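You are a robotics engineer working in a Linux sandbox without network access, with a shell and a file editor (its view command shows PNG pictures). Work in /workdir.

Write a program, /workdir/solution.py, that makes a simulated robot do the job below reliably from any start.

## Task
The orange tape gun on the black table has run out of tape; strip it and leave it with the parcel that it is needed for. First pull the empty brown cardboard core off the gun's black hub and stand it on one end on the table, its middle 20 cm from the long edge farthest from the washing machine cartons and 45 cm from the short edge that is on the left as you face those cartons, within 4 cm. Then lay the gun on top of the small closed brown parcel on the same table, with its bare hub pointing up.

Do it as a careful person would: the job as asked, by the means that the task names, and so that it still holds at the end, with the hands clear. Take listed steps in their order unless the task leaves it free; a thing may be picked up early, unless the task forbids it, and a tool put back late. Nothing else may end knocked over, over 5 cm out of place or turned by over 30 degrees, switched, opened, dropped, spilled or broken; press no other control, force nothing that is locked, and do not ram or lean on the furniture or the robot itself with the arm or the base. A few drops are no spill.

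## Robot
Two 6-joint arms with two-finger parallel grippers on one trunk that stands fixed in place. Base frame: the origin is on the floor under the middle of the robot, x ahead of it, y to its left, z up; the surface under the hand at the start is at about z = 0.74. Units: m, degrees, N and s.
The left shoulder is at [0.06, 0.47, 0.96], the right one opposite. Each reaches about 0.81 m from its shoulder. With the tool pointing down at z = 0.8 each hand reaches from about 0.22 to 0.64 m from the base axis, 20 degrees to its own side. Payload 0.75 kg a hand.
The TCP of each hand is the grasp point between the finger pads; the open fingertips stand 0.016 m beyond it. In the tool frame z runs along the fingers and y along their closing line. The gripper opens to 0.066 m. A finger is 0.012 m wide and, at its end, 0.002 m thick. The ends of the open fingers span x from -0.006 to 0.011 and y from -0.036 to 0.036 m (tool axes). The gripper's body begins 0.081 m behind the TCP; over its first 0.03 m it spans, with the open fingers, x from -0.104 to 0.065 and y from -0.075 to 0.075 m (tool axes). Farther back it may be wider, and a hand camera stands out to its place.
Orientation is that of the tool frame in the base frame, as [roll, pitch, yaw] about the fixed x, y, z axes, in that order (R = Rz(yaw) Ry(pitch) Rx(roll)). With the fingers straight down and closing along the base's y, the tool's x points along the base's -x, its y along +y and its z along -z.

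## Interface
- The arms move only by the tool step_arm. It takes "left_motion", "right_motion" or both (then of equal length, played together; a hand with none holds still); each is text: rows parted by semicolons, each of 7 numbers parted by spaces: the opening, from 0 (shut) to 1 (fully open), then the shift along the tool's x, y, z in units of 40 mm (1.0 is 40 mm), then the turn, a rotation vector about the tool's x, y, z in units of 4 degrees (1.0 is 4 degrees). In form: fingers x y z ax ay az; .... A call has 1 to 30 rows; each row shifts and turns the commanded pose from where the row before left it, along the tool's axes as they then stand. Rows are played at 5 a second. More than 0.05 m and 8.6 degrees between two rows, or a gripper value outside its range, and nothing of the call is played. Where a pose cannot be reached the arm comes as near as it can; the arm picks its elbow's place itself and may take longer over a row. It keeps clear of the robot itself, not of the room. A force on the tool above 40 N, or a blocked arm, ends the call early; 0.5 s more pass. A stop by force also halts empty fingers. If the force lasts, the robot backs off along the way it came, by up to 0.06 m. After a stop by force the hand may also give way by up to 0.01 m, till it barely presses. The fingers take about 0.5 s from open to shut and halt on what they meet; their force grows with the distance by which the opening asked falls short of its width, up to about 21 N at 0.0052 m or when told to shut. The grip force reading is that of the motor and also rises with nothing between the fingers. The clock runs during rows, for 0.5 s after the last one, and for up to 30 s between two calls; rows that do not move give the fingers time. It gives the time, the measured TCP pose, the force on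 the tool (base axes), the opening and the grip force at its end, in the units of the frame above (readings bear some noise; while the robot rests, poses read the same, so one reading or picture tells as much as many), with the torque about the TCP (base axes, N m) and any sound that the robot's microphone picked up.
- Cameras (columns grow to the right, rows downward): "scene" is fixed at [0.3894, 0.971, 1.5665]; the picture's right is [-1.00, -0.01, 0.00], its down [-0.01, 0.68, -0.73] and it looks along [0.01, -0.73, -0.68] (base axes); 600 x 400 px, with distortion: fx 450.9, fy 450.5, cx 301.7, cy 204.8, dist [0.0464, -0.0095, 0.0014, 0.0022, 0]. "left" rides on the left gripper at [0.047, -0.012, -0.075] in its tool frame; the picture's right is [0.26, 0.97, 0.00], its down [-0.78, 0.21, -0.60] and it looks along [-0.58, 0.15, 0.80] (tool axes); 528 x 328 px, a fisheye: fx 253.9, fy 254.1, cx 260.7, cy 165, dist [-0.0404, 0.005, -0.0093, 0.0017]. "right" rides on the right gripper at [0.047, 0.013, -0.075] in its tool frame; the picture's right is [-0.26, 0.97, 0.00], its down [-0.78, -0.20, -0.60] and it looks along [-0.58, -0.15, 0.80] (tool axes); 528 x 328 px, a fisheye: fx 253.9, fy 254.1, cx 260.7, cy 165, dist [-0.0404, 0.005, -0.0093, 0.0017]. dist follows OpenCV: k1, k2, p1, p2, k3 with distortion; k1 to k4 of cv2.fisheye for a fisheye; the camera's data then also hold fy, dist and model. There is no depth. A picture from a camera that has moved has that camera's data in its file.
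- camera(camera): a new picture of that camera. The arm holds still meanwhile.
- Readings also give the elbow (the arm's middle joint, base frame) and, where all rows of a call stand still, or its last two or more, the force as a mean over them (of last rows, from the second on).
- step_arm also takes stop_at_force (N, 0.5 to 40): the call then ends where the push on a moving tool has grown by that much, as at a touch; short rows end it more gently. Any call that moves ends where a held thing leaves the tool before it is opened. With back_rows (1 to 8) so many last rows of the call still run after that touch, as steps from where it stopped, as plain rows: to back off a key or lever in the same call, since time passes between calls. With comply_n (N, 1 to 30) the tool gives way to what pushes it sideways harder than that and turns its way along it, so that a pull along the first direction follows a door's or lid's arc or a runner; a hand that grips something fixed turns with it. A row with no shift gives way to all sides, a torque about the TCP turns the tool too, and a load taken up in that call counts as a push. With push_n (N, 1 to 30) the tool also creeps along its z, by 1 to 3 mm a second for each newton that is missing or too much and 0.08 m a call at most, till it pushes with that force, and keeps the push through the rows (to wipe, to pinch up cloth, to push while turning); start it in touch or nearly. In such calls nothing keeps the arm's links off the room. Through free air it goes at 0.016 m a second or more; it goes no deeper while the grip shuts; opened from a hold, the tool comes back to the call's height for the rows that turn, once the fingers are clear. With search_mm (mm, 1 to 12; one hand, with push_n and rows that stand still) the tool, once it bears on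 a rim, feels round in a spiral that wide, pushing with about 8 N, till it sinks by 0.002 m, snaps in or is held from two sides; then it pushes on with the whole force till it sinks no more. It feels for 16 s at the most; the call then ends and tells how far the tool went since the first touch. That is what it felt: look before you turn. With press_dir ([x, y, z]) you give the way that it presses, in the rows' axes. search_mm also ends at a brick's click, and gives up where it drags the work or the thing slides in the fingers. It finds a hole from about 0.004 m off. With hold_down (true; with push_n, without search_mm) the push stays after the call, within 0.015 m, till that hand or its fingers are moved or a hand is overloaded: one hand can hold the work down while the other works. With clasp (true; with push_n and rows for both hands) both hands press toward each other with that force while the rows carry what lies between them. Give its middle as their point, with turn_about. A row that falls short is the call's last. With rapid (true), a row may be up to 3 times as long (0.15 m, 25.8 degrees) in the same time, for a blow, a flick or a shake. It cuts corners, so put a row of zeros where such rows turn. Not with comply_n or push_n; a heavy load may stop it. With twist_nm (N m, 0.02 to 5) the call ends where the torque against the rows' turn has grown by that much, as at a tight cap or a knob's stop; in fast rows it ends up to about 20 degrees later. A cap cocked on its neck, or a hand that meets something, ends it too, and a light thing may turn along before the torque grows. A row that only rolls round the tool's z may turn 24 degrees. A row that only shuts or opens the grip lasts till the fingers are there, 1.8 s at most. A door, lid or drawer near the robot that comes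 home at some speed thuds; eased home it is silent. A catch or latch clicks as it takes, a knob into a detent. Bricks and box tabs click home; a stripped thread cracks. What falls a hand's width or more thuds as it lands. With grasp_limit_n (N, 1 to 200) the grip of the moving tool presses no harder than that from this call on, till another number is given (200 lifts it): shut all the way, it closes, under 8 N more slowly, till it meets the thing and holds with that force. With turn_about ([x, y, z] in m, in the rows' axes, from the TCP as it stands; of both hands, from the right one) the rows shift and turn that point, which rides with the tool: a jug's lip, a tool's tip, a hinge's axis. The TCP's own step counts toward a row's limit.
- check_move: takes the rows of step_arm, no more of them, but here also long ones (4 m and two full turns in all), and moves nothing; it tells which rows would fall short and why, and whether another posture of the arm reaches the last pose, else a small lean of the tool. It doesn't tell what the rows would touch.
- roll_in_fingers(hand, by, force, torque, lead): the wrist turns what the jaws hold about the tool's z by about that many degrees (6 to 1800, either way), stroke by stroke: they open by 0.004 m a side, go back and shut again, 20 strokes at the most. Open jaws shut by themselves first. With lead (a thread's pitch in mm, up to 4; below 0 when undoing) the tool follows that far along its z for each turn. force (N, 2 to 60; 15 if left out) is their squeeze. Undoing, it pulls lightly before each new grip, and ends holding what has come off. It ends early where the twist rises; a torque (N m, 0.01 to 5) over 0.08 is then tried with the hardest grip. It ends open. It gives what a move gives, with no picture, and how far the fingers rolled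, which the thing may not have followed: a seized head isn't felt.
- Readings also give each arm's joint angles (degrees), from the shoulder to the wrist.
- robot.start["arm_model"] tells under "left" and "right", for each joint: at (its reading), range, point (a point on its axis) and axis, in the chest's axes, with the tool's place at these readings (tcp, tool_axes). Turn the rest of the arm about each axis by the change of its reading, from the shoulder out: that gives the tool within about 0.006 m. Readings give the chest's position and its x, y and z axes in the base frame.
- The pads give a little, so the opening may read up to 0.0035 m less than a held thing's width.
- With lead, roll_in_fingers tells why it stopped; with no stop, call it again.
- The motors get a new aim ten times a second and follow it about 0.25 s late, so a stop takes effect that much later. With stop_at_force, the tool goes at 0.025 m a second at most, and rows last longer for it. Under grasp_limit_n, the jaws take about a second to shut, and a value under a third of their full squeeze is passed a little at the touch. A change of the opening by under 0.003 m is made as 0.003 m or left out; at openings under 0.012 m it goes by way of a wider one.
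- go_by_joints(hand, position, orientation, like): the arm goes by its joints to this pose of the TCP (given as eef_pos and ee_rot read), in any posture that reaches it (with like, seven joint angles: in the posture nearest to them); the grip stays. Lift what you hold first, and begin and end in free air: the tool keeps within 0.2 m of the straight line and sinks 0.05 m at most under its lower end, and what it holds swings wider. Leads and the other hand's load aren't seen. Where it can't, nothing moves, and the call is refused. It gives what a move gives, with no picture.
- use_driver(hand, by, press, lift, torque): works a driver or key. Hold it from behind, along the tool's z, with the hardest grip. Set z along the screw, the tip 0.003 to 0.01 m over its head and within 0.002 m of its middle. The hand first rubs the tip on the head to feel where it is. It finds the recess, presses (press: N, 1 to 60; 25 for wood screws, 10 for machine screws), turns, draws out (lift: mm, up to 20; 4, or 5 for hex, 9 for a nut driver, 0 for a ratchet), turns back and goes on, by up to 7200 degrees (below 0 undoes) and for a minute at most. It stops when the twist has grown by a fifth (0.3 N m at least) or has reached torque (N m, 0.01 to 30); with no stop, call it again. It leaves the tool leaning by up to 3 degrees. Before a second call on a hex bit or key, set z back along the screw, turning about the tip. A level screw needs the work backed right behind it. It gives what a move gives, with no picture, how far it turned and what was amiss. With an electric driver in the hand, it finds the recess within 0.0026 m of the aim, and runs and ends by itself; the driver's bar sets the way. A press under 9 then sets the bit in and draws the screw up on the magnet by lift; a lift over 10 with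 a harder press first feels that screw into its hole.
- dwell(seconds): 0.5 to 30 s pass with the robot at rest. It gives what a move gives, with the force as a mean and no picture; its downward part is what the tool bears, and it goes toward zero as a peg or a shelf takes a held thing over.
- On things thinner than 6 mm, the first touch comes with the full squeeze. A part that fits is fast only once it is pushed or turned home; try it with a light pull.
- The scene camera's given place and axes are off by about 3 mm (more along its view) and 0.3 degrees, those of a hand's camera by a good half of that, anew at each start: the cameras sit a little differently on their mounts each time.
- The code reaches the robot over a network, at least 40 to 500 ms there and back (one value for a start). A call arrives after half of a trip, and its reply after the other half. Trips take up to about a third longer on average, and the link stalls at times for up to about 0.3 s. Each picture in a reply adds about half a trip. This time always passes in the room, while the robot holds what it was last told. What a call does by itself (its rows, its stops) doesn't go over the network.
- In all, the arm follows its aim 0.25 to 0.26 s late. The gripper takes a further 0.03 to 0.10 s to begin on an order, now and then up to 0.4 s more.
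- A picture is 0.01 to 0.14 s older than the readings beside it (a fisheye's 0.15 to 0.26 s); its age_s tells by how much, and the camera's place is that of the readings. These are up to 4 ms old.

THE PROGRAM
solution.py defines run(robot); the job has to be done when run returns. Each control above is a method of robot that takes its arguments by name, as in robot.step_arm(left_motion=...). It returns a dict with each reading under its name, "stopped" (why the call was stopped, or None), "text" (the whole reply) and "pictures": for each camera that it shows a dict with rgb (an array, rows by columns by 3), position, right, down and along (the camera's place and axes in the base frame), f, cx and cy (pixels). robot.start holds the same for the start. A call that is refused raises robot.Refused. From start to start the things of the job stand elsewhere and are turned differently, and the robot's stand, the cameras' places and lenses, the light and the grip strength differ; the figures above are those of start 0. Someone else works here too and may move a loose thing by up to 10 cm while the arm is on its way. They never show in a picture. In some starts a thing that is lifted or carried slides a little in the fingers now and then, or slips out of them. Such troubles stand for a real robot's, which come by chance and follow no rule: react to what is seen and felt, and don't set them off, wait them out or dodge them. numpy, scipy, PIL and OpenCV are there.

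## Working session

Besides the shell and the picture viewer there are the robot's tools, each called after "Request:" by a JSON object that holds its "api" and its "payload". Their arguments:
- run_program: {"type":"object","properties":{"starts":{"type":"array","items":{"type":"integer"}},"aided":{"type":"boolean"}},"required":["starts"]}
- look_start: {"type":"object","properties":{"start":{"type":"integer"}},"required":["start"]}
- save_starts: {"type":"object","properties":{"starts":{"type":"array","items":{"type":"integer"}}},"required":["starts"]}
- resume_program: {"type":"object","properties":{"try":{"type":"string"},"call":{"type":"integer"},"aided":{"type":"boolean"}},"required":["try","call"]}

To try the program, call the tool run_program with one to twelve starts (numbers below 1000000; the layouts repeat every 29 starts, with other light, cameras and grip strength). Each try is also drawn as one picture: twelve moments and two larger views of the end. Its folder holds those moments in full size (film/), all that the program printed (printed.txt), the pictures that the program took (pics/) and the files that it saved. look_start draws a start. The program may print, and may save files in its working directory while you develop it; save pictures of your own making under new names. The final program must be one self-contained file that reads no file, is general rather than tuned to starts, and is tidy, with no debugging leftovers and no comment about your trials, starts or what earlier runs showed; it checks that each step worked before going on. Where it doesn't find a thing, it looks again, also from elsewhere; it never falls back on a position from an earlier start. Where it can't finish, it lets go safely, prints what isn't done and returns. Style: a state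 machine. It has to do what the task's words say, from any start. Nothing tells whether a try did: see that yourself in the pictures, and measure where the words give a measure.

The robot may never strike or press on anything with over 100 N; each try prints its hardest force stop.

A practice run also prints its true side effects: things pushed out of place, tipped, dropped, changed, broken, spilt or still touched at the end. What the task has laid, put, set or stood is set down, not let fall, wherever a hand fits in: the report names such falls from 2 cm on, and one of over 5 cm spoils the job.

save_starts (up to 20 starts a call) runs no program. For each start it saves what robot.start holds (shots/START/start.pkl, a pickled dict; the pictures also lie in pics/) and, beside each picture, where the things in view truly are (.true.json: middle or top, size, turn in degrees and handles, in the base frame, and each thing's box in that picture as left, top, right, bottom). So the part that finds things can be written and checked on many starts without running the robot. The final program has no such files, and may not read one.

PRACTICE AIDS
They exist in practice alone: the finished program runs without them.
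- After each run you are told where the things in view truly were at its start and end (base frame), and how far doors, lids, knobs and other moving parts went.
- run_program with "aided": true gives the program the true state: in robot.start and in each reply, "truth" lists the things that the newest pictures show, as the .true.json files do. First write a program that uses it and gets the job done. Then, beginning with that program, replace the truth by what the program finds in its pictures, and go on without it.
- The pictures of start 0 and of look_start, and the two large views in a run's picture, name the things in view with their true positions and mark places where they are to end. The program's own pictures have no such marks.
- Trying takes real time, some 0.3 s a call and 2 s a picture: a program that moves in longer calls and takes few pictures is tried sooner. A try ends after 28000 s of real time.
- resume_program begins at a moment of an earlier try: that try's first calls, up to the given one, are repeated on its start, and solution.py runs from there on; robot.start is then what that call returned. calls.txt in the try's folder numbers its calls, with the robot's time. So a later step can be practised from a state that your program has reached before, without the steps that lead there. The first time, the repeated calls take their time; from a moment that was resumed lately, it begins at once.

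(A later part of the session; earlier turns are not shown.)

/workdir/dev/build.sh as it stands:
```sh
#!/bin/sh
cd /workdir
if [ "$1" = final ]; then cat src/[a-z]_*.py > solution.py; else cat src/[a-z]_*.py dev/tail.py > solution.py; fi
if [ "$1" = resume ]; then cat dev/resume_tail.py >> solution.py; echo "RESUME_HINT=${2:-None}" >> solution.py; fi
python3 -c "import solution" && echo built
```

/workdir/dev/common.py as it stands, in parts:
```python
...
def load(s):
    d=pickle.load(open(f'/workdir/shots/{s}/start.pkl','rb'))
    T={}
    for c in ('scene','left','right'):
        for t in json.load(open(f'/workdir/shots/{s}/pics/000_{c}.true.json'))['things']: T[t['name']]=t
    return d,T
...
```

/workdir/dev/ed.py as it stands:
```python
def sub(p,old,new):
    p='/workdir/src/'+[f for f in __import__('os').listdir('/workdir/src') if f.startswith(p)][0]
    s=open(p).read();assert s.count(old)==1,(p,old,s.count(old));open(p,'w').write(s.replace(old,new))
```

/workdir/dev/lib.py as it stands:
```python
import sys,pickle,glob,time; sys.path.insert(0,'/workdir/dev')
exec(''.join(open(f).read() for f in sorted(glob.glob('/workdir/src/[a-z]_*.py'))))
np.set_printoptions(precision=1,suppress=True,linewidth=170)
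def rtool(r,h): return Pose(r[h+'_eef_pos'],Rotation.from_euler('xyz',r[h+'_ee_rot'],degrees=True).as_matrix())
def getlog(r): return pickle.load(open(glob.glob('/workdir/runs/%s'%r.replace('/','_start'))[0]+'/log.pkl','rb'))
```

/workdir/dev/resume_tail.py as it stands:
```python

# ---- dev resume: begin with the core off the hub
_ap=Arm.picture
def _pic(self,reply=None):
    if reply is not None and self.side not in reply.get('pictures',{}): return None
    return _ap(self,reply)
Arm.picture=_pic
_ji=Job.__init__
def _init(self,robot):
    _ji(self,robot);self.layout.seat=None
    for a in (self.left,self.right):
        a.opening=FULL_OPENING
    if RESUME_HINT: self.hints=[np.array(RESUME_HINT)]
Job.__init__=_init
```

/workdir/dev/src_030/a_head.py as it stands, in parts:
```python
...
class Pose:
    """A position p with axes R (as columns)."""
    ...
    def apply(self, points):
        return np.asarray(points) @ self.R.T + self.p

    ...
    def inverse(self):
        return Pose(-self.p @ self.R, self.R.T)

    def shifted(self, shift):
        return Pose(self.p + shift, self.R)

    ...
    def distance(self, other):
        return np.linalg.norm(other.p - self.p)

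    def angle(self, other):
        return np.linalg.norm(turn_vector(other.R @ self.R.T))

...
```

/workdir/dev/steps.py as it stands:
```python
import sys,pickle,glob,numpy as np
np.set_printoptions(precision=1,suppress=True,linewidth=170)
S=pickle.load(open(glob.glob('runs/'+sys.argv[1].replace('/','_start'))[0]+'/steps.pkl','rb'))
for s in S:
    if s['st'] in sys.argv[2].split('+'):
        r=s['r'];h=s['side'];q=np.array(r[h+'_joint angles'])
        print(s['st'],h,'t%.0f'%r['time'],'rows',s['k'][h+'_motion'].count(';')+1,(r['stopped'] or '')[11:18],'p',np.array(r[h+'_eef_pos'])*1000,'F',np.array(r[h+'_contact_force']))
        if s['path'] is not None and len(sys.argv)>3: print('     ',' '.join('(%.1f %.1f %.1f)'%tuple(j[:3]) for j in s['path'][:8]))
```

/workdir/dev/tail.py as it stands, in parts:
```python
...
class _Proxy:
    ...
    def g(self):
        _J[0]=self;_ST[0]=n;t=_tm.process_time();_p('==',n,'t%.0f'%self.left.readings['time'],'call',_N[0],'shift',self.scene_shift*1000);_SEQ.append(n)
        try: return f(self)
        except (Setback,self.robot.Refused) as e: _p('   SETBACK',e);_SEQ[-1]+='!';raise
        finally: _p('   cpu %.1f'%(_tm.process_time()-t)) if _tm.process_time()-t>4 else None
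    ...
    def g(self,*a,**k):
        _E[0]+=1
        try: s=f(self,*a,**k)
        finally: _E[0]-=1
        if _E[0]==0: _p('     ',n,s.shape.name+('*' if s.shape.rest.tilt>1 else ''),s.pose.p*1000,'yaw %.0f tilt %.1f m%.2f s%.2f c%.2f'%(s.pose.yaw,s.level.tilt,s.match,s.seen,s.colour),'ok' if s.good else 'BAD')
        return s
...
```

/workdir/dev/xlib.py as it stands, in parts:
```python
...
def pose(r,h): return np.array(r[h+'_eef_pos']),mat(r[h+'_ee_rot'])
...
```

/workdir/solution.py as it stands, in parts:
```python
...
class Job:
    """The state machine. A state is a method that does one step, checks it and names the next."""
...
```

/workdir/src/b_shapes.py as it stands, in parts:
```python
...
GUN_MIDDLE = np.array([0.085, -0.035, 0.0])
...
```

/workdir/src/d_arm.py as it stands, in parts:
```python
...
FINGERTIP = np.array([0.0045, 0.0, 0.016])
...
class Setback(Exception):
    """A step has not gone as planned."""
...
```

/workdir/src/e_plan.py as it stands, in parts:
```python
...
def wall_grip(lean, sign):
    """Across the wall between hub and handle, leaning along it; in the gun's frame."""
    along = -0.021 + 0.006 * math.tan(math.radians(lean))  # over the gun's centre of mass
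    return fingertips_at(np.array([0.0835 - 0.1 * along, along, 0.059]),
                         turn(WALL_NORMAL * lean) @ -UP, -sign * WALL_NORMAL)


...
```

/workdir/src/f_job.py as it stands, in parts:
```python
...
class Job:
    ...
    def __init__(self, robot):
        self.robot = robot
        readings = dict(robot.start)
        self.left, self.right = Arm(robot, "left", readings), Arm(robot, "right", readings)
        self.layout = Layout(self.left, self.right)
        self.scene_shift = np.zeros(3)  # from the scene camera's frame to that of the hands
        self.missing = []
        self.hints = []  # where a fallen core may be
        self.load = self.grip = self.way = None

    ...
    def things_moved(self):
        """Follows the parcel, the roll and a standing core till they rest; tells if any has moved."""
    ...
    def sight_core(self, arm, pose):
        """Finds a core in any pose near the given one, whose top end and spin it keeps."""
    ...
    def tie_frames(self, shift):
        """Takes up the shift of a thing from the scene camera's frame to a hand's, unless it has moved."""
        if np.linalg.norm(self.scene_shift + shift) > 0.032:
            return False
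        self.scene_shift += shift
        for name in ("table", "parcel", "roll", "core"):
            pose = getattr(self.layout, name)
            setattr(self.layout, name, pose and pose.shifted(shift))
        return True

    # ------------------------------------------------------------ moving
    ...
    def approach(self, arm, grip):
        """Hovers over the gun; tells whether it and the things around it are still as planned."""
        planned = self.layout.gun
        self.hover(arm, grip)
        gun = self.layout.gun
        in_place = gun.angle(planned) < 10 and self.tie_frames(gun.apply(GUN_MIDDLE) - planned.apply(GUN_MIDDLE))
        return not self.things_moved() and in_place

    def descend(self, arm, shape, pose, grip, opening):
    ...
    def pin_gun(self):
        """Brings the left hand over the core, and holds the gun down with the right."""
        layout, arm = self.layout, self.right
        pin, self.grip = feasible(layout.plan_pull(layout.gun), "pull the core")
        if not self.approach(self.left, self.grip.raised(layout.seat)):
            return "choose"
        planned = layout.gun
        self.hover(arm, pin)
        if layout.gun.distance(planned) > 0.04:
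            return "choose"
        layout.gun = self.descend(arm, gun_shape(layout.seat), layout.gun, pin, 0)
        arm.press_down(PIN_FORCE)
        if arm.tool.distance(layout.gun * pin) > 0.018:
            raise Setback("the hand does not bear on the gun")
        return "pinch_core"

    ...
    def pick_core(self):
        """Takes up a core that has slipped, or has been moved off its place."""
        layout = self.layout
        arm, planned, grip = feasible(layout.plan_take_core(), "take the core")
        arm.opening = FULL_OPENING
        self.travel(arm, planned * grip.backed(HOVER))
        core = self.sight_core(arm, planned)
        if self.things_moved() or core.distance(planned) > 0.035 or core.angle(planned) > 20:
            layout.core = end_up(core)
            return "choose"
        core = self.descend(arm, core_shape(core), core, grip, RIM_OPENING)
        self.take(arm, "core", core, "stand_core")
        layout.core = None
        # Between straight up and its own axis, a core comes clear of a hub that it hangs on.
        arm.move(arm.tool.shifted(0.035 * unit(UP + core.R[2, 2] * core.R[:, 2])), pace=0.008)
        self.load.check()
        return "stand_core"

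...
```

```bash
cd /workdir; python3 dev/steps.py 034/67 lift_gun+lay_gun | sed -n '7,16p' | cut -c1-100;  python3 dev/steps.py 032/11 lift_gun+lay_gun | sed -n '6,12p' | cut -c1-100; python3 dev/steps.py 034/59 lift_gun+lay_gun | sed -n '6,14p' | cut -c1-100; cat > dev/x8.py <<'E'
exec(open('dev/lib.py').read())
for run in sorted(sum((glob.glob('runs/%s_*'%a) for a in sys.argv[1:]),[])):
    log=pickle.load(open(run+'/log.pkl','rb'));c=[c for c in log[1:] if c['st']=='lay_gun']
    if not c: continue
    c=c[0];T={t['name']:t for t in c['truth']};g=Pose(*c['held']).inverse()
    print(run[5:],'tilt',T['orange tape gun']['tilt'],'lean %.0f'%(180-g.tilt),'tips',g.apply(FINGERTIP)*1000,*[(n[11:14],round(1000*(T[n]['centre'][2]-T['orange tape gun']['centre'][2]))) for n in('orange gun hub','orange gun wiper') if n in T])
E
python3 dev/x8.py 032 034
```

```text
lift_gun left t151 rows 2  p [372.5 -34.2 816.3] F [-2.2  5.   6.7]
lift_gun left t152 rows 2  p [373.6 -33.8 816.8] F [-0.7  2.3  7.6]
lift_gun left t154 rows 8  p [369.6 -28.7 822.5] F [ -1.4   2.7 -14.7]
lay_gun left t158 rows 13  p [365.9 -24.6 891.2] F [ 14.7 -21.8  -8.8]
lay_gun left t162 rows 16  p [355.3  -0.  953.2] F [ 13.9 -21.5  -5.7]
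lay_gun left t164 rows 9  p [380.6  40.7 971.2] F [ 16.5 -18.6  -1.7]
lay_gun left t166 rows 5  p [418.9  82.4 970.3] F [ 18.3 -17.   -2.7]
lay_gun left t168 rows 5  p [459.5 125.6 970.3] F [ 7.4 -5.3 -9.8]
lay_gun left t169 rows 5  p [499.1 166.4 975.5] F [-17.1  10.3  -8.7]
lay_gun left t171 rows 5  p [536.8 212.  970.4] F [-18.1  10.9  -8.2]
lift_gun left t168 rows 9  p [326.3 -99.  818.8] F [  4.6  -9.2 -15. ]
lay_gun left t172 rows 12  p [324.5 -96.7 876.3] F [  0.3  -0.4 -15.9]
lay_gun left t175 rows 12  p [319.3 -85.5 948.9] F [  2.3  -3.5 -13.2]
lay_gun left t178 rows 12  p [353.3 -42.7 971.7] F [ 13.5 -23.6  -3.8]
lay_gun left t180 rows 6  p [394.5   5.9 969.9] F [ 13.3 -21.8  -4. ]
lay_gun left t181 rows 6  p [443.1  60.1 969.8] F [ 13.5 -16.2  -7.3]
lay_gun left t183 rows 6  p [489.9 110.9 976.4] F [-9.1  9.5 -5.7]
lift_gun left t152 rows 9  p [370.2 -34.6 822.8] F [  8.5 -11.4 -15.7]
lay_gun left t156 rows 13  p [364.2 -28.  886.7] F [ 12.5 -16.2 -12.6]
lay_gun left t160 rows 18  p [357.   -5.7 951.7] F [ 10.9 -15.4  -9.1]
lay_gun left t163 rows 9  p [393.   20.  973.3] F [-11.3  12.5  -4.6]
lay_gun left t165 rows 6  p [454.3  52.1 970.4] F [-13.1  13.   -5.6]
lay_gun left t167 rows 6  p [518.   86.7 967.5] F [-15.8  12.5  -6.5]
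lay_gun left t169 rows 6  p [581.8 115.8 967. ] F [-17.5  11.9  -6.6]
lay_gun left t171 rows 7  p [634.4 144.7 968.3] F [-17.6  11.1  -4.7]
lay_gun left t174 rows 6  p [635.3 141.6 940.4] F [ 4.  -3.   2.7]
032_start11 tilt 20 lean 35 tips [ 84.  -26.   60.1] ('hub', 21) ('wip', 37)
032_start18 tilt 3 lean 45 tips [ 86.4 -27.7  59.1] ('hub', 0) ('wip', 7)
032_start2 tilt 2 lean 35 tips [ 87.1 -23.6  59.2] ('hub', -2) ('wip', 2)
032_start21 tilt 5 lean 25 tips [ 85.4 -23.2  59.7] ('hub', 0) ('wip', 10)
032_start24 tilt 3 lean 45 tips [ 86.9 -27.5  60.4] ('hub', -1) ('wip', 3)
032_start27 tilt 7 lean 25 tips [ 86.4 -23.5  59. ] ('hub', 6) ('wip', 12)
034_start59 tilt 2 lean 45 tips [ 86.4 -27.7  60.6] ('hub', -2) ('wip', -1)
034_start61 tilt 3 lean 35 tips [ 88.  -25.4  60. ] ('hub', -1) ('wip', 5)
034_start62 tilt 2 lean 35 tips [ 87.2 -24.8  58.2] ('hub', -2) ('wip', 2)
034_start63 tilt 6 lean 45 tips [ 86.9 -27.   59.8] ('hub', 4) ('wip', 11)
034_start65 tilt 8 lean 45 tips [ 86.7 -27.2  59.9] ('hub', 5) ('wip', 17)
034_start66 tilt 7 lean 25 tips [ 86.5 -24.3  58.8] ('hub', 4) ('wip', 14)
034_start67 tilt 28 lean 25 tips [ 86.2 -26.3  60.4] ('hub', 23) ('wip', 55)
034_start68 tilt 1 lean 45 tips [ 87.  -28.9  59.8] ('hub', -3) ('wip', 1)
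034_start70 tilt 4 lean 45 tips [ 87.  -27.   59.9] ('hub', -1) ('wip', 8)
034_start73 tilt 6 lean 36 tips [ 88.9 -26.7  60.6] ('hub', 2) ('wip', 13)
034_start74 tilt 7 lean 45 tips [ 85.8 -28.5  59.2] ('hub', 6) ('wip', 11)
034_start75 tilt 1 lean 45 tips [ 86.4 -29.1  60.8] ('hub', -3) ('wip', 2)
```

```bash
cd /workdir; cp -r src dev/src_034; python3 - <<'E'
exec(open('dev/ed.py').read())
sub('e','along = -0.021 + ','along = -0.018 + ')
sub('f','''        """Takes up the shift of a thing from the scene camera's frame to a hand's, unless it has moved."""
        if np.linalg.norm(self.scene_shift + shift) > 0.032:
            return False
        self.scene_shift += shift
        for name in ("table", "parcel", "roll", "core"):
''','''        """Takes up a thing's shift from the scene camera's frame to a hand's, and tells whether it has.

        A large shift is taken for a move of the thing itself, unless it shows a second time.
        """
        whole = self.scene_shift + shift
        if min(np.linalg.norm(whole), np.linalg.norm(whole - self.doubted_shift)) > 0.032:
            self.doubted_shift = whole
            return False
        self.scene_shift = whole
        for name in ("table", "parcel", "roll", "core"):
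''')
sub('f','''        self.missing = []
''','''        self.doubted_shift = np.zeros(3)
        self.missing = []
''')
s=open('src/f_job.py').read()
import re
s,n=re.subn(r'(if not self\.approach\(.*\):\n\s+return )"choose"',r'\1"survey"',s);print(n)
open('src/f_job.py','w').write(s)
sub('f','''        if layout.gun.distance(planned) > 0.04:
            return "choose"''','''        if layout.gun.distance(planned) > 0.055:
            return "survey"''')
sub('f','''        core = self.sight_core(arm, planned)
        if self.things_moved() or core.distance(planned) > 0.035 or core.angle(planned) > 20:
''','''        core = self.sight_core(arm, planned)
        in_place = self.tie_frames(core.p - planned.p) if layout.core_stands else core.distance(planned) < 0.035
        if self.things_moved() or not in_place or core.angle(planned) > 20:
''')
E
dev/build.sh; grep -n "approach" -A1 src/f_job.py | grep return
```

```text
4
built
394-            return "survey"
409-            return "survey"
431-            return "survey"
516-            return "survey"
```

```bash
cd /workdir; python3 - <<'E'
exec(open('dev/ed.py').read())
import re
s=open('src/f_job.py').read()
s,n=re.subn(r'(if not self\.approach\(.*\):\n\s+return )"survey"',r'\1"choose"',s);print(n)
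open('src/f_job.py','w').write(s)
sub('f',"to a hand's, and tells whether it has.","to a hand's.")
sub('f','''            self.doubted_shift = whole
            return False
''','''            self.doubted_shift = whole
            raise Setback("the hand does not find the thing where it was seen")
''')
sub('f','''pose and pose.shifted(shift))
        return True
''','''pose and pose.shifted(shift))
''')
sub('f','''        in_place = gun.angle(planned) < 10 and self.tie_frames(gun.apply(GUN_MIDDLE) - planned.apply(GUN_MIDDLE))
        return not self.things_moved() and in_place
''','''        if gun.angle(planned) > 10:
            return False
        self.tie_frames(gun.apply(GUN_MIDDLE) - planned.apply(GUN_MIDDLE))
        return not self.things_moved()
''')
sub('f','''        if layout.gun.distance(planned) > 0.055:
            return "survey"''','''        if layout.gun.distance(planned) > 0.055:
            raise Setback("the gun has moved")''')
sub('f','''        in_place = self.tie_frames(core.p - planned.p) if layout.core_stands else core.distance(planned) < 0.035
        if self.things_moved() or not in_place or core.angle(planned) > 20:
''','''        if layout.core_stands and core.tilt < 12:
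            self.tie_frames(core.p - planned.p)
        if self.things_moved() or core.distance(planned) > 0.035 or core.angle(planned) > 20:
''')
E
dev/build.sh; grep -n "def recover" -A16 src/f_job.py
```

```text
4
built
554:    def recover(self):
555-        """Goes on with a thing that is still held; else takes the hands away and looks again."""
556-        if self.load and self.load.held and self.load.state:
557-            return self.load.state
558-        if self.load and self.load.name == "core":
559-            self.hints = [np.r_[self.load.arm.tool.p[:2], self.layout.table.p[2] + CORE_HEIGHT]]
560-        self.clear_hands()
561-        return "survey"
562-
563-    def clear_hands(self):
564-        for arm in (self.left, self.right):
565-            if arm.opening < FULL_OPENING:
566-                self.let_go(arm, max(arm.opening, 0.022))
567-
568-    def finish(self):
569-        """Ends once the things are seen to rest."""
570-        return "survey" if self.things_moved() else None
```

```bash
cd /workdir; cat >> solution.py <<'E'
_sp=Job.scene_picture
def _sp2(self):
    self.scene_shift=self.scene_shift+[0,.04,0]
    try: return _sp(self)
    finally: self.scene_shift=self.scene_shift-[0,.04,0]
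Job.scene_picture=_sp2
_fg=Job.find_gun;_once=[0]
def _fg2(self,picture):
    r=_fg(self,picture);_once[0]+=1
    if _once[0]==1: self.layout.gun=self.layout.gun.shifted([-.05,-.03,0])
    return r
Job.find_gun=_fg2
E
```

```text
(no output)
```

Request:
{"api": "run_program", "payload": {"starts": [67,74], "aided": true}}

```text
start 67: the program ran to its end; ended at 257 s after 108 calls; force stops 0; side effects: none; picture: runs/035_start67/film.png
truly, at the start (base frame, m): empty tape core middle [0.447, -0.127, 0.783], turned 60.0 degrees; packing table top [0.555, 0.0, 0.74], turned -90.0 degrees; orange tape gun middle [0.537, -0.166, 0.782], turned -90.0 degrees; parcel middle [0.576, 0.221, 0.8], turned 110.0 degrees; orange gun brake knob middle [0.447, -0.128, 0.823], turned to 0.0 degrees (shut 0.0, open 180.0); orange gun hub middle [0.447, -0.129, 0.777], turned to -0.0 degrees (shut 0.0, open 360.0); orange gun wiper middle [0.446, -0.246, 0.782], turned to 0.0 degrees (shut -20.0, open 50.0); orange gun roller middle [0.511, -0.226, 0.782], turned to -0.0 degrees (shut 0.0, open 360.0); orange gun tape guide middle [0.538, -0.208, 0.786], turned to -0.2 degrees (shut 0.0, open 38.0); clear tape roll middle [0.468, -0.362, 0.776], turned -165.0 degrees
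truly, at the end (base frame, m): empty tape core middle [0.352, 0.143, 0.776], turned 96.0 degrees; packing table top [0.555, 0.0, 0.74], turned -90.0 degrees; orange tape gun middle [0.579, 0.234, 0.902], turned -14.0 degrees; parcel middle [0.576, 0.221, 0.8], turned 110.0 degrees; orange gun hub spring middle [0.495, 0.182, 0.898], slid to -0.0 (shut 0.0, open 0.004); orange gun brake knob middle [0.52, 0.156, 0.942], turned to 0.0 degrees (shut 0.0, open 180.0); orange gun hub middle [0.52, 0.156, 0.897], turned to -2.7 degrees (shut 0.0, open 360.0); clear tape roll middle [0.468, -0.362, 0.776], turned -165.0 degrees; orange gun tape guide middle [0.619, 0.225, 0.905], turned to -0.2 degrees (shut 0.0, open 38.0); orange gun roller middle [0.63, 0.194, 0.902], turned to -0.1 degrees (shut 0.0, open 360.0); orange gun wiper middle [0.634, 0.126, 0.902], turned to 0.0 degrees (shut -20.0, open 50.0)
truly, parts that move: orange gun brake knob turns from 0 (shut) to 180 (open) degrees: 0 at the start, 0 to 0 on the way, 0 at the end; orange gun hub turns from 0 (shut) to 360 (open) degrees: -0 at the start, -2.7 to 1.4 on the way, -2.7 at the end; orange gun wiper turns from -20 (shut) to 50 (open) degrees: 0 at the start, -0.1 to 0 on the way, 0 at the end; orange gun roller turns from 0 (shut) to 360 (open) degrees: -0 at the start, -0.1 to -0 on the way, -0.1 at the end; orange gun tape guide turns from 0 (shut) to 38 (open) degrees: -0.2 at the start, -0.2 to -0.2 on the way, -0.2 at the end; orange gun hub spring slides from 0 (shut) to 4 (open) mm: 1.6 at the start, -0 to 1.6 on the way, -0 at the end
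Setback in pick_gun: the hand does not find the thing where it was seen
Setback in pick_gun: the hand does not find the thing where it was seen
Done: the core stands on its place and the gun lies on the parcel.

start 74: the program ran to its end; ended at 289 s after 118 calls; force stops 0; side effects: none; picture: runs/035_start74/film.png
truly, at the start (base frame, m): empty tape core middle [0.447, -0.177, 0.783], turned 60.0 degrees; packing table top [0.555, -0.05, 0.74], turned -90.0 degrees; orange tape gun middle [0.537, -0.216, 0.782], turned -90.0 degrees; parcel middle [0.693, 0.235, 0.8], turned 12.0 degrees; orange gun brake knob middle [0.447, -0.178, 0.823], turned to 0.0 degrees (shut 0.0, open 180.0); orange gun hub middle [0.447, -0.179, 0.777], turned to -0.0 degrees (shut 0.0, open 360.0); orange gun hub spring middle [0.464, -0.148, 0.778], slid to 0.0015 (shut 0.0, open 0.004); orange gun wiper middle [0.446, -0.296, 0.782], turned to 0.0 degrees (shut -20.0, open 50.0); orange gun roller middle [0.511, -0.276, 0.782], turned to -0.0 degrees (shut 0.0, open 360.0); orange gun tape guide middle [0.538, -0.258, 0.786], turned to -0.2 degrees (shut 0.0, open 38.0); clear tape roll middle [0.468, -0.412, 0.776], turned -165.0 degrees
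truly, at the end (base frame, m): empty tape core middle [0.351, 0.11, 0.776], turned 90.0 degrees; packing table top [0.555, -0.05, 0.74], turned -90.0 degrees; orange tape gun middle [0.69, 0.247, 0.902], turned -11.0 degrees; parcel middle [0.693, 0.235, 0.8], turned 12.0 degrees; clear tape roll middle [0.468, -0.412, 0.776], turned -165.0 degrees; orange gun hub spring middle [0.612, 0.193, 0.898], slid to -0.0 (shut 0.0, open 0.004); orange gun brake knob middle [0.636, 0.166, 0.942], turned to 0.0 degrees (shut 0.0, open 180.0); orange gun hub middle [0.636, 0.166, 0.897], turned to -6.9 degrees (shut 0.0, open 360.0)
truly, parts that move: orange gun brake knob turns from 0 (shut) to 180 (open) degrees: 0 at the start, 0 to 0 on the way, 0 at the end; orange gun hub turns from 0 (shut) to 360 (open) degrees: -0 at the start, -6.9 to 0.1 on the way, -6.9 at the end; orange gun hub spring slides from 0 (shut) to 4 (open) mm: 1.5 at the start, -0 to 2 on the way, -0 at the end; orange gun wiper turns from -20 (shut) to 50 (open) degrees: 0 at the start, 0 to 0 on the way, -0 at the end; orange gun roller turns from 0 (shut) to 360 (open) degrees: -0 at the start, -0.1 to -0 on the way, -0.1 at the end; orange gun tape guide turns from 0 (shut) to 38 (open) degrees: -0.2 at the start, -0.2 to -0.2 on the way, -0.2 at the end
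Setback in pick_gun: the hand does not find the thing where it was seen
Setback in pick_gun: the hand does not find the thing where it was seen
Done: the core stands on its place and the gun lies on the parcel.
```

```bash
cd /workdir; dev/build.sh
```

```text
built
```

Request:
{"api": "run_program", "payload": {"starts": [93,106,107,109,110,113,100,101,112,98], "aided": true}}

```text
start 93: the program ran to its end; ended at 238 s after 114 calls; force stops 0; side effects: none; picture: runs/036_start93/film.png
truly, at the start (base frame, m): empty tape core middle [0.397, -0.227, 0.783], turned 60.0 degrees; packing table top [0.505, -0.1, 0.74], turned -90.0 degrees; orange tape gun middle [0.487, -0.266, 0.782], turned -90.0 degrees; parcel middle [0.602, 0.019, 0.8], turned -12.0 degrees; orange gun brake knob middle [0.397, -0.228, 0.823], turned to 0.0 degrees (shut 0.0, open 180.0); orange gun hub middle [0.397, -0.229, 0.777], turned to -0.0 degrees (shut 0.0, open 360.0); orange gun wiper middle [0.396, -0.346, 0.782], turned to 0.0 degrees (shut -20.0, open 50.0); orange gun roller middle [0.461, -0.326, 0.782], turned to -0.0 degrees (shut 0.0, open 360.0); orange gun tape guide middle [0.488, -0.308, 0.786], turned to -0.2 degrees (shut 0.0, open 38.0); clear tape roll middle [0.418, -0.462, 0.776], turned -165.0 degrees; seventh clear tape length middle [0.47, -0.487, 0.776], turned to 0.0 degrees (shut 0.0, open 140.0); sixth clear tape length middle [0.457, -0.504, 0.776], turned to 0.0 degrees (shut 0.0, open 140.0)
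truly, at the end (base frame, m): empty tape core middle [0.305, 0.048, 0.776], turned 38.0 degrees; packing table top [0.505, -0.1, 0.74], turned -90.0 degrees; orange tape gun middle [0.593, 0.065, 0.902], turned -28.0 degrees; parcel middle [0.602, 0.019, 0.8], turned -12.0 degrees; orange gun hub spring middle [0.498, 0.033, 0.898], slid to -0.0 (shut 0.0, open 0.004); orange gun brake knob middle [0.518, 0.004, 0.942], turned to 0.0 degrees (shut 0.0, open 180.0); orange gun hub middle [0.518, 0.003, 0.897], turned to 1.9 degrees (shut 0.0, open 360.0); clear tape roll middle [0.418, -0.462, 0.776], turned -165.0 degrees; clear tape end middle [0.473, -0.445, 0.776], turned to 0.0 degrees (shut 0.0, open 140.0); seventh clear tape length middle [0.47, -0.487, 0.776], turned to 0.0 degrees (shut 0.0, open 140.0)
truly, parts that move: orange gun brake knob turns from 0 (shut) to 180 (open) degrees: 0 at the start, 0 to 0 on the way, 0 at the end; orange gun hub turns from 0 (shut) to 360 (open) degrees: -0 at the start, -0.6 to 2.8 on the way, 1.9 at the end; orange gun wiper turns from -20 (shut) to 50 (open) degrees: 0 at the start, 0 to 0 on the way, -0 at the end; orange gun roller turns from 0 (shut) to 360 (open) degrees: -0 at the start, -0.2 to -0 on the way, -0.2 at the end; orange gun tape guide turns from 0 (shut) to 38 (open) degrees: -0.2 at the start, -0.2 to -0.2 on the way, -0.2 at the end; seventh clear tape length turns from 0 (shut) to 140 (open) degrees: 0 at the start, 0 to 0 on the way, 0 at the end; sixth clear tape length turns from 0 (shut) to 140 (open) degrees: 0 at the start, 0 to 0 on the way, 0 at the end; orange gun hub spring slides from 0 (shut) to 4 (open) mm: 1.6 at the start, -0 to 3.8 on the way, -0 at the end
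Done: the core stands on its place and the gun lies on the parcel.

start 106: the program ran to its end; ended at 222 s after 102 calls; force stops 0; side effects: none; picture: runs/036_start106/film.png
truly, at the start (base frame, m): empty tape core middle [0.497, -0.227, 0.783], turned 60.0 degrees; packing table top [0.605, -0.1, 0.74], turned -90.0 degrees; orange tape gun middle [0.587, -0.266, 0.782], turned -90.0 degrees; parcel middle [0.706, 0.178, 0.8], turned 140.0 degrees; orange gun brake knob middle [0.497, -0.228, 0.823], turned to 0.0 degrees (shut 0.0, open 180.0); orange gun hub middle [0.497, -0.229, 0.777], turned to -0.0 degrees (shut 0.0, open 360.0); orange gun wiper middle [0.496, -0.346, 0.782], turned to 0.0 degrees (shut -20.0, open 50.0); orange gun roller middle [0.561, -0.326, 0.782], turned to -0.0 degrees (shut 0.0, open 360.0); orange gun tape guide middle [0.588, -0.308, 0.786], turned to -0.2 degrees (shut 0.0, open 38.0); clear tape roll middle [0.518, -0.462, 0.776], turned -165.0 degrees
truly, at the end (base frame, m): empty tape core middle [0.402, 0.045, 0.776], turned 85.0 degrees; packing table top [0.605, -0.1, 0.74], turned -90.0 degrees; orange tape gun middle [0.679, 0.21, 0.902], turned -12.0 degrees; parcel middle [0.706, 0.178, 0.8], turned 141.0 degrees; orange gun hub spring middle [0.595, 0.153, 0.898], slid to -0.0 (shut 0.0, open 0.004); orange gun brake knob middle [0.622, 0.13, 0.942], turned to 0.0 degrees (shut 0.0, open 180.0); orange gun hub middle [0.623, 0.13, 0.897], turned to 1.4 degrees (shut 0.0, open 360.0)
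truly, parts that move: orange gun brake knob turns from 0 (shut) to 180 (open) degrees: 0 at the start, 0 to 0 on the way, 0 at the end; orange gun hub turns from 0 (shut) to 360 (open) degrees: -0 at the start, -2 to 1.4 on the way, 1.4 at the end; orange gun wiper turns from -20 (shut) to 50 (open) degrees: 0 at the start, 0 to 0 on the way, -0 at the end; orange gun roller turns from 0 (shut) to 360 (open) degrees: -0 at the start, -0.1 to -0 on the way, -0.1 at the end; orange gun tape guide turns from 0 (shut) to 38 (open) degrees: -0.2 at the start, -0.2 to -0.2 on the way, -0.2 at the end; orange gun hub spring slides from 0 (shut) to 4 (open) mm: 1.6 at the start, -0 to 2.7 on the way, -0 at the end
Done: the core stands on its place and the gun lies on the parcel.

start 107: the program ran to its end; ended at 210 s after 105 calls; force stops 0; side effects: none; picture: runs/036_start107/film.png
truly, at the start (base frame, m): empty tape core middle [0.447, -0.227, 0.783], turned 60.0 degrees; orange tape gun middle [0.537, -0.266, 0.782], turned -90.0 degrees; parcel middle [0.658, 0.098, 0.8], turned -22.0 degrees; orange gun brake knob middle [0.447, -0.228, 0.823], turned to 0.0 degrees (shut 0.0, open 180.0); orange gun hub middle [0.447, -0.229, 0.777], turned to -0.0 degrees (shut 0.0, open 360.0); orange gun wiper middle [0.446, -0.346, 0.782], turned to 0.0 degrees (shut -20.0, open 50.0); orange gun roller middle [0.511, -0.326, 0.782], turned to -0.0 degrees (shut 0.0, open 360.0); orange gun tape guide middle [0.538, -0.308, 0.786], turned to -0.2 degrees (shut 0.0, open 38.0); clear tape roll middle [0.468, -0.462, 0.776], turned -165.0 degrees
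truly, at the end (base frame, m): empty tape core middle [0.352, 0.042, 0.776], turned 56.0 degrees; packing table top [0.555, -0.1, 0.74], turned -90.0 degrees; orange tape gun middle [0.647, 0.145, 0.902], turned -22.0 degrees; parcel middle [0.658, 0.098, 0.8], turned -22.0 degrees; orange gun hub spring middle [0.557, 0.105, 0.898], slid to -0.0 (shut 0.0, open 0.004); orange gun brake knob middle [0.578, 0.076, 0.942], turned to 0.0 degrees (shut 0.0, open 180.0); orange gun hub middle [0.578, 0.076, 0.897], turned to -1.0 degrees (shut 0.0, open 360.0); clear tape roll middle [0.468, -0.462, 0.776], turned -165.0 degrees
truly, parts that move: orange gun brake knob turns from 0 (shut) to 180 (open) degrees: 0 at the start, 0 to 0 on the way, 0 at the end; orange gun hub turns from 0 (shut) to 360 (open) degrees: -0 at the start, -5.5 to -0 on the way, -1 at the end; orange gun wiper turns from -20 (shut) to 50 (open) degrees: 0 at the start, 0 to 0 on the way, -0 at the end; orange gun roller turns from 0 (shut) to 360 (open) degrees: -0 at the start, -0.1 to -0 on the way, -0.1 at the end; orange gun tape guide turns from 0 (shut) to 38 (open) degrees: -0.2 at the start, -0.2 to -0.2 on the way, -0.2 at the end; orange gun hub spring slides from 0 (shut) to 4 (open) mm: 1.6 at the start, -0 to 3.8 on the way, -0 at the end
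Done: the core stands on its place and the gun lies on the parcel.

start 109: the program ran to its end; ended at 220 s after 101 calls; force stops 0; side effects: none; picture: runs/036_start109/film.png
truly, at the start (base frame, m): empty tape core middle [0.397, -0.227, 0.783], turned 60.0 degrees; packing table top [0.505, -0.1, 0.74], turned -90.0 degrees; orange tape gun middle [0.487, -0.266, 0.782], turned -90.0 degrees; parcel middle [0.601, 0.078, 0.8], turned -54.0 degrees; orange gun brake knob middle [0.397, -0.228, 0.823], turned to 0.0 degrees (shut 0.0, open 180.0); orange gun hub middle [0.397, -0.229, 0.777], turned to -0.0 degrees (shut 0.0, open 360.0); orange gun wiper middle [0.396, -0.346, 0.782], turned to 0.0 degrees (shut -20.0, open 50.0); orange gun roller middle [0.461, -0.326, 0.782], turned to -0.0 degrees (shut 0.0, open 360.0); orange gun tape guide middle [0.488, -0.308, 0.786], turned to -0.2 degrees (shut 0.0, open 38.0)
truly, at the end (base frame, m): empty tape core middle [0.295, 0.041, 0.776], turned 71.0 degrees; packing table top [0.505, -0.1, 0.74], turned -90.0 degrees; orange tape gun middle [0.614, 0.101, 0.902], turned -23.0 degrees; parcel middle [0.601, 0.078, 0.8], turned -54.0 degrees; orange gun hub spring middle [0.526, 0.064, 0.898], slid to -0.0 (shut 0.0, open 0.004); orange gun brake knob middle [0.544, 0.033, 0.942], turned to 0.0 degrees (shut 0.0, open 180.0); orange gun hub middle [0.544, 0.032, 0.897], turned to -6.6 degrees (shut 0.0, open 360.0); clear tape roll middle [0.418, -0.462, 0.776], turned -165.0 degrees; clear tape end middle [0.473, -0.445, 0.776], turned to 0.0 degrees (shut 0.0, open 140.0); eighth clear tape length middle [0.475, -0.466, 0.776], turned to 0.0 degrees (shut 0.0,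 open 140.0)
truly, parts that move: orange gun brake knob turns from 0 (shut) to 180 (open) degrees: 0 at the start, 0 to 0 on the way, 0 at the end; orange gun hub turns from 0 (shut) to 360 (open) degrees: -0 at the start, -6.6 to -0 on the way, -6.6 at the end; orange gun wiper turns from -20 (shut) to 50 (open) degrees: 0 at the start, 0 to 0 on the way, 0 at the end; orange gun roller turns from 0 (shut) to 360 (open) degrees: -0 at the start, -0.1 to -0 on the way, -0.1 at the end; orange gun tape guide turns from 0 (shut) to 38 (open) degrees: -0.2 at the start, -0.2 to -0.2 on the way, -0.2 at the end; clear tape end turns from 0 (shut) to 140 (open) degrees: 0 at the start, 0 to 0 on the way, 0 at the end; eighth clear tape length turns from 0 (shut) to 140 (open) degrees: 0 at the start, 0 to 0 on the way, 0 at the end; orange gun hub spring slides from 0 (shut) to 4 (open) mm: 1.5 at the start, -0 to 2.8 on the way, -0 at the end
Done: the core stands on its place and the gun lies on the parcel.

start 110: the program ran to its end; ended at 227 s after 113 calls; force stops 0; side effects: none; picture: runs/036_start110/film.png
truly, at the start (base frame, m): empty tape core middle [0.397, -0.227, 0.783], turned 60.0 degrees; packing table top [0.505, -0.1, 0.74], turned -90.0 degrees; orange tape gun middle [0.487, -0.266, 0.782], turned -90.0 degrees; parcel middle [0.604, 0.011, 0.8], turned 167.0 degrees; orange gun brake knob middle [0.397, -0.228, 0.823], turned to 0.0 degrees (shut 0.0, open 180.0); orange gun hub middle [0.397, -0.229, 0.777], turned to -0.0 degrees (shut 0.0, open 360.0); orange gun wiper middle [0.396, -0.346, 0.782], turned to 0.0 degrees (shut -20.0, open 50.0); orange gun roller middle [0.461, -0.326, 0.782], turned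 to -0.0 degrees (shut 0.0, open 360.0); orange gun tape guide middle [0.488, -0.308, 0.786], turned to -0.2 degrees (shut 0.0, open 38.0)
truly, at the end (base frame, m): empty tape core middle [0.301, 0.048, 0.776], turned 19.0 degrees; packing table top [0.505, -0.1, 0.74], turned -90.0 degrees; orange tape gun middle [0.61, 0.039, 0.902], turned -32.0 degrees; parcel middle [0.604, 0.011, 0.8], turned 167.0 degrees; orange gun brake knob middle [0.53, -0.017, 0.942], turned to 0.0 degrees (shut 0.0, open 180.0); orange gun hub spring middle [0.514, 0.015, 0.898], slid to -0.0 (shut 0.0, open 0.004); orange gun hub middle [0.53, -0.018, 0.897], turned to -0.4 degrees (shut 0.0, open 360.0); clear tape roll middle [0.418, -0.462, 0.776], turned -165.0 degrees; eighth clear tape length middle [0.475, -0.466, 0.776], turned to 0.0 degrees (shut 0.0, open 140.0)
truly, parts that move: orange gun brake knob turns from 0 (shut) to 180 (open) degrees: 0 at the start, 0 to 0 on the way, 0 at the end; orange gun hub turns from 0 (shut) to 360 (open) degrees: -0 at the start, -0.6 to 1 on the way, -0.4 at the end; orange gun wiper turns from -20 (shut) to 50 (open) degrees: 0 at the start, 0 to 0 on the way, -0 at the end; orange gun roller turns from 0 (shut) to 360 (open) degrees: -0 at the start, -0.2 to -0 on the way, -0.2 at the end; orange gun tape guide turns from 0 (shut) to 38 (open) degrees: -0.2 at the start, -0.2 to -0.2 on the way, -0.2 at the end; eighth clear tape length turns from 0 (shut) to 140 (open) degrees: 0 at the start, 0 to 0 on the way, 0 at the end; first clear tape length turns from 0 (shut) to 140 (open) degrees: -0 at the start, -0 to -0 on the way, -0 at the end; orange gun hub spring slides from 0 (shut) to 4 (open) mm: -0 at the start, -0 to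 -0 on the way, -0 at the end
Done: the core stands on its place and the gun lies on the parcel.

start 113: the program ran to its end; ended at 202 s after 101 calls; force stops 0; side effects: none; picture: runs/036_start113/film.png
truly, at the start (base frame, m): empty tape core middle [0.497, -0.077, 0.783], turned 60.0 degrees; packing table top [0.605, 0.05, 0.74], turned -90.0 degrees; orange tape gun middle [0.587, -0.116, 0.782], turned -90.0 degrees; parcel middle [0.678, 0.307, 0.8], turned -6.0 degrees; orange gun brake knob middle [0.497, -0.078, 0.823], turned to 0.0 degrees (shut 0.0, open 180.0); orange gun hub middle [0.497, -0.079, 0.777], turned to -0.0 degrees (shut 0.0, open 360.0); orange gun wiper middle [0.496, -0.196, 0.782], turned to 0.0 degrees (shut -20.0, open 50.0); orange gun roller middle [0.561, -0.176, 0.782], turned to -0.0 degrees (shut 0.0, open 360.0); orange gun tape guide middle [0.588, -0.158, 0.786], turned to -0.2 degrees (shut 0.0, open 38.0); clear tape roll middle [0.518, -0.312, 0.776], turned -165.0 degrees
truly, at the end (base frame, m): empty tape core middle [0.403, 0.203, 0.776], turned 117.0 degrees; packing table top [0.605, 0.05, 0.74], turned -90.0 degrees; orange tape gun middle [0.685, 0.329, 0.902], turned -4.0 degrees; parcel middle [0.678, 0.307, 0.8], turned -6.0 degrees; clear tape roll middle [0.518, -0.312, 0.776], turned -165.0 degrees; orange gun hub spring middle [0.612, 0.264, 0.898], slid to -0.0 (shut 0.0, open 0.004); orange gun brake knob middle [0.64, 0.242, 0.942], turned to 0.0 degrees (shut 0.0, open 180.0); orange gun hub middle [0.64, 0.242, 0.897], turned to -3.2 degrees (shut 0.0, open 360.0)
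truly, parts that move: orange gun brake knob turns from 0 (shut) to 180 (open) degrees: 0 at the start, 0 to 0 on the way, 0 at the end; orange gun hub turns from 0 (shut) to 360 (open) degrees: -0 at the start, -3.7 to 2.6 on the way, -3.2 at the end; orange gun wiper turns from -20 (shut) to 50 (open) degrees: 0 at the start, 0 to 0 on the way, -0 at the end; orange gun roller turns from 0 (shut) to 360 (open) degrees: -0 at the start, -0.1 to -0 on the way, -0.1 at the end; orange gun tape guide turns from 0 (shut) to 38 (open) degrees: -0.2 at the start, -0.2 to -0.2 on the way, -0.2 at the end; orange gun hub spring slides from 0 (shut) to 4 (open) mm: 1.6 at the start, -0 to 1.7 on the way, -0 at the end
Done: the core stands on its place and the gun lies on the parcel.

start 100: the program ran to its end; ended at 257 s after 122 calls; force stops 0; side effects: none; picture: runs/036_start100/film.png
truly, at the start (base frame, m): empty tape core middle [0.547, -0.127, 0.783], turned 60.0 degrees; packing table top [0.655, 0.0, 0.74], turned -90.0 degrees; orange tape gun middle [0.637, -0.166, 0.782], turned -90.0 degrees; parcel middle [0.675, 0.108, 0.8], turned 177.0 degrees; orange gun brake knob middle [0.547, -0.128, 0.823], turned to 0.0 degrees (shut 0.0, open 180.0); orange gun wiper middle [0.546, -0.247, 0.782], turned to 0.0 degrees (shut -20.0, open 50.0); orange gun hub middle [0.547, -0.129, 0.777], turned to -0.0 degrees (shut 0.0, open 360.0); orange gun roller middle [0.611, -0.226, 0.782], turned to -0.0 degrees (shut 0.0, open 360.0); orange gun tape guide middle [0.638, -0.208, 0.786], turned to -0.2 degrees (shut 0.0, open 38.0); clear tape roll middle [0.568, -0.362, 0.776], turned -165.0 degrees
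truly, at the end (base frame, m): empty tape core middle [0.444, 0.15, 0.776], turned 85.0 degrees; packing table top [0.655, 0.0, 0.74], turned -90.0 degrees; orange tape gun middle [0.669, 0.136, 0.902], turned -1.0 degrees; parcel middle [0.675, 0.108, 0.8], turned 177.0 degrees; orange gun hub spring middle [0.594, 0.054, 0.898], slid to -0.0 (shut 0.0, open 0.004)
truly, parts that move: orange gun brake knob turns from 0 (shut) to 180 (open) degrees: 0 at the start, 0 to 0 on the way, 0 at the end; orange gun wiper turns from -20 (shut) to 50 (open) degrees: 0 at the start, 0 to 0 on the way, 0 at the end; orange gun hub turns from 0 (shut) to 360 (open) degrees: -0 at the start, -7.4 to 20.3 on the way, 19.4 at the end; orange gun roller turns from 0 (shut) to 360 (open) degrees: -0 at the start, -0.2 to -0 on the way, -0.2 at the end; orange gun tape guide turns from 0 (shut) to 38 (open) degrees: -0.2 at the start, -0.2 to -0.2 on the way, -0.2 at the end; orange gun hub spring slides from 0 (shut) to 4 (open) mm: 1.6 at the start, -0 to 1.6 on the way, -0 at the end; first clear tape length turns from 0 (shut) to 140 (open) degrees: -0 at the start, -0 to -0 on the way, -0 at the end
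Done: the core stands on its place and the gun lies on the parcel.

start 101: the program ran to its end; ended at 291 s after 134 calls; force stops 0; side effects: none; picture: runs/036_start101/film.png
truly, at the start (base frame, m): empty tape core middle [0.447, -0.077, 0.783], turned 60.0 degrees; packing table top [0.555, 0.05, 0.74], turned -90.0 degrees; orange tape gun middle [0.537, -0.116, 0.782], turned -90.0 degrees; parcel middle [0.699, 0.148, 0.8], turned -24.0 degrees; orange gun brake knob middle [0.447, -0.078, 0.823], turned to 0.0 degrees (shut 0.0, open 180.0); orange gun hub middle [0.447, -0.079, 0.777], turned to -0.0 degrees (shut 0.0, open 360.0); orange gun wiper middle [0.446, -0.196, 0.782], turned to 0.0 degrees (shut -20.0, open 50.0); orange gun roller middle [0.511, -0.176, 0.782], turned to -0.0 degrees (shut 0.0, open 360.0); orange gun tape guide middle [0.538, -0.158, 0.786], turned to -0.2 degrees (shut 0.0, open 38.0); clear tape roll middle [0.468, -0.312, 0.776], turned -165.0 degrees
truly, at the end (base frame, m): empty tape core middle [0.354, 0.196, 0.776], turned 112.0 degrees; packing table top [0.555, 0.05, 0.74], turned -90.0 degrees; orange tape gun middle [0.667, 0.182, 0.902], turned -19.0 degrees; parcel middle [0.699, 0.148, 0.8], turned -24.0 degrees; clear tape roll middle [0.468, -0.312, 0.776], turned -165.0 degrees; orange gun hub spring middle [0.582, 0.139, 0.898], slid to -0.0 (shut 0.0, open 0.004); orange gun brake knob middle [0.602, 0.109, 0.942], turned to 0.0 degrees (shut 0.0, open 180.0); orange gun hub middle [0.602, 0.109, 0.897], turned to -7.2 degrees (shut 0.0, open 360.0)
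truly, parts that move: orange gun brake knob turns from 0 (shut) to 180 (open) degrees: 0 at the start, 0 to 0 on the way, 0 at the end; orange gun hub turns from 0 (shut) to 360 (open) degrees: -0 at the start, -7.2 to 2.9 on the way, -7.2 at the end; orange gun wiper turns from -20 (shut) to 50 (open) degrees: 0 at the start, -0.1 to 0.1 on the way, 0 at the end; orange gun roller turns from 0 (shut) to 360 (open) degrees: -0 at the start, -0.2 to -0 on the way, -0.2 at the end; orange gun tape guide turns from 0 (shut) to 38 (open) degrees: -0.2 at the start, -0.2 to -0.2 on the way, -0.2 at the end; orange gun hub spring slides from 0 (shut) to 4 (open) mm: 1.6 at the start, -0 to 3.5 on the way, -0 at the end
Setback in ease_core: stopped in row 1 (left hand): the held thing left the tool; the commanded pose is now the measured one
Done: the core stands on its place and the gun lies on the parcel.

start 112: the program ran to its end; ended at 213 s after 102 calls; force stops 0; side effects: none; picture: runs/036_start112/film.png
truly, at the start (base frame, m): empty tape core middle [0.397, -0.127, 0.783], turned 60.0 degrees; packing table top [0.505, 0.0, 0.74], turned -90.0 degrees; orange tape gun middle [0.487, -0.166, 0.782], turned -90.0 degrees; parcel middle [0.685, 0.166, 0.8], turned -12.0 degrees; orange gun brake knob middle [0.397, -0.128, 0.823], turned to 0.0 degrees (shut 0.0, open 180.0); orange gun hub middle [0.397, -0.129, 0.777], turned to -0.0 degrees (shut 0.0, open 360.0); orange gun wiper middle [0.396, -0.246, 0.782], turned to 0.0 degrees (shut -20.0, open 50.0); orange gun roller middle [0.461, -0.226, 0.782], turned to -0.0 degrees (shut 0.0, open 360.0); orange gun tape guide middle [0.488, -0.208, 0.786], turned to -0.2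 degrees (shut 0.0, open 38.0); clear tape roll middle [0.418, -0.362, 0.776], turned -165.0 degrees
truly, at the end (base frame, m): empty tape core middle [0.302, 0.143, 0.776], turned 163.0 degrees; packing table top [0.505, 0.0, 0.74], turned -90.0 degrees; orange tape gun middle [0.711, 0.197, 0.902], turned -14.0 degrees; parcel middle [0.685, 0.166, 0.8], turned -12.0 degrees; clear tape roll middle [0.418, -0.362, 0.776], turned -165.0 degrees; orange gun hub spring middle [0.626, 0.143, 0.898], slid to -0.0 (shut 0.0, open 0.004); orange gun brake knob middle [0.653, 0.119, 0.942], turned to 0.0 degrees (shut 0.0, open 180.0)
truly, parts that move: orange gun brake knob turns from 0 (shut) to 180 (open) degrees: 0 at the start, 0 to 0 on the way, 0 at the end; orange gun hub turns from 0 (shut) to 360 (open) degrees: -0 at the start, -0 to 5.1 on the way, 2.6 at the end; orange gun wiper turns from -20 (shut) to 50 (open) degrees: 0 at the start, 0 to 0 on the way, -0 at the end; orange gun roller turns from 0 (shut) to 360 (open) degrees: -0 at the start, -0.1 to -0 on the way, -0.1 at the end; orange gun tape guide turns from 0 (shut) to 38 (open) degrees: -0.2 at the start, -0.2 to -0.2 on the way, -0.2 at the end; orange gun hub spring slides from 0 (shut) to 4 (open) mm: 1.6 at the start, -0 to 1.6 on the way, -0 at the end
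Done: the core stands on its place and the gun lies on the parcel.

start 98: the program ran to its end; ended at 296 s after 129 calls; force stops 0; side effects: none; picture: runs/036_start98/film.png
truly, at the start (base frame, m): empty tape core middle [0.397, -0.277, 0.783], turned 60.0 degrees; packing table top [0.505, -0.15, 0.74], turned -90.0 degrees; orange tape gun middle [0.487, -0.316, 0.782], turned -90.0 degrees; parcel middle [0.541, 0.135, 0.8], turned 111.0 degrees; orange gun brake knob middle [0.397, -0.278, 0.823], turned to 0.0 degrees (shut 0.0, open 180.0); orange gun hub middle [0.397, -0.279, 0.777], turned to -0.0 degrees (shut 0.0, open 360.0); orange gun hub spring middle [0.414, -0.249, 0.778], slid to 0.0015 (shut 0.0, open 0.004); orange gun wiper middle [0.396, -0.396, 0.782], turned to 0.0 degrees (shut -20.0, open 50.0); orange gun roller middle [0.461, -0.376, 0.782], turned to -0.0 degrees (shut 0.0, open 360.0); orange gun tape guide middle [0.488, -0.358, 0.786], turned to -0.2 degrees (shut 0.0, open 38.0); clear tape roll middle [0.418, -0.512, 0.776], turned -165.0 degrees
truly, at the end (base frame, m): empty tape core middle [0.294, 0.002, 0.776], turned 82.0 degrees; packing table top [0.505, -0.15, 0.74], turned -90.0 degrees; orange tape gun middle [0.558, 0.155, 0.902], turned -27.0 degrees; parcel middle [0.541, 0.135, 0.8], turned 111.0 degrees; orange gun hub spring middle [0.462, 0.122, 0.898], slid to -0.0 (shut 0.0, open 0.004); orange gun brake knob middle [0.483, 0.093, 0.942], turned to 0.0 degrees (shut 0.0, open 180.0); orange gun hub middle [0.483, 0.093, 0.897], turned to 4.1 degrees (shut 0.0, open 360.0); orange gun tape guide middle [0.596, 0.137, 0.905], turned to -0.2 degrees (shut 0.0, open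 38.0); orange gun roller middle [0.599, 0.105, 0.902], turned to -0.2 degrees (shut 0.0, open 360.0); clear tape roll middle [0.418, -0.512, 0.776], turned -165.0 degrees; orange gun wiper middle [0.587, 0.037, 0.902], turned to -0.0 degrees (shut -20.0, open 50.0); clear tape end middle [0.473, -0.495, 0.776], turned to 0.0 degrees (shut 0.0, open 140.0)
truly, parts that move: orange gun brake knob turns from 0 (shut) to 180 (open) degrees: 0 at the start, 0 to 0 on the way, 0 at the end; orange gun hub turns from 0 (shut) to 360 (open) degrees: -0 at the start, -0 to 4.1 on the way, 4.1 at the end; orange gun hub spring slides from 0 (shut) to 4 (open) mm: 1.5 at the start, -0 to 3 on the way, -0 at the end; orange gun wiper turns from -20 (shut) to 50 (open) degrees: 0 at the start, 0 to 0 on the way, -0 at the end; orange gun roller turns from 0 (shut) to 360 (open) degrees: -0 at the start, -0.2 to -0 on the way, -0.2 at the end; orange gun tape guide turns from 0 (shut) to 38 (open) degrees: -0.2 at the start, -0.2 to -0.2 on the way, -0.2 at the end; clear tape end turns from 0 (shut) to 140 (open) degrees: 0 at the start, 0 to 0 on the way, 0 at the end
Done: the core stands on its place and the gun lies on the parcel.
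```

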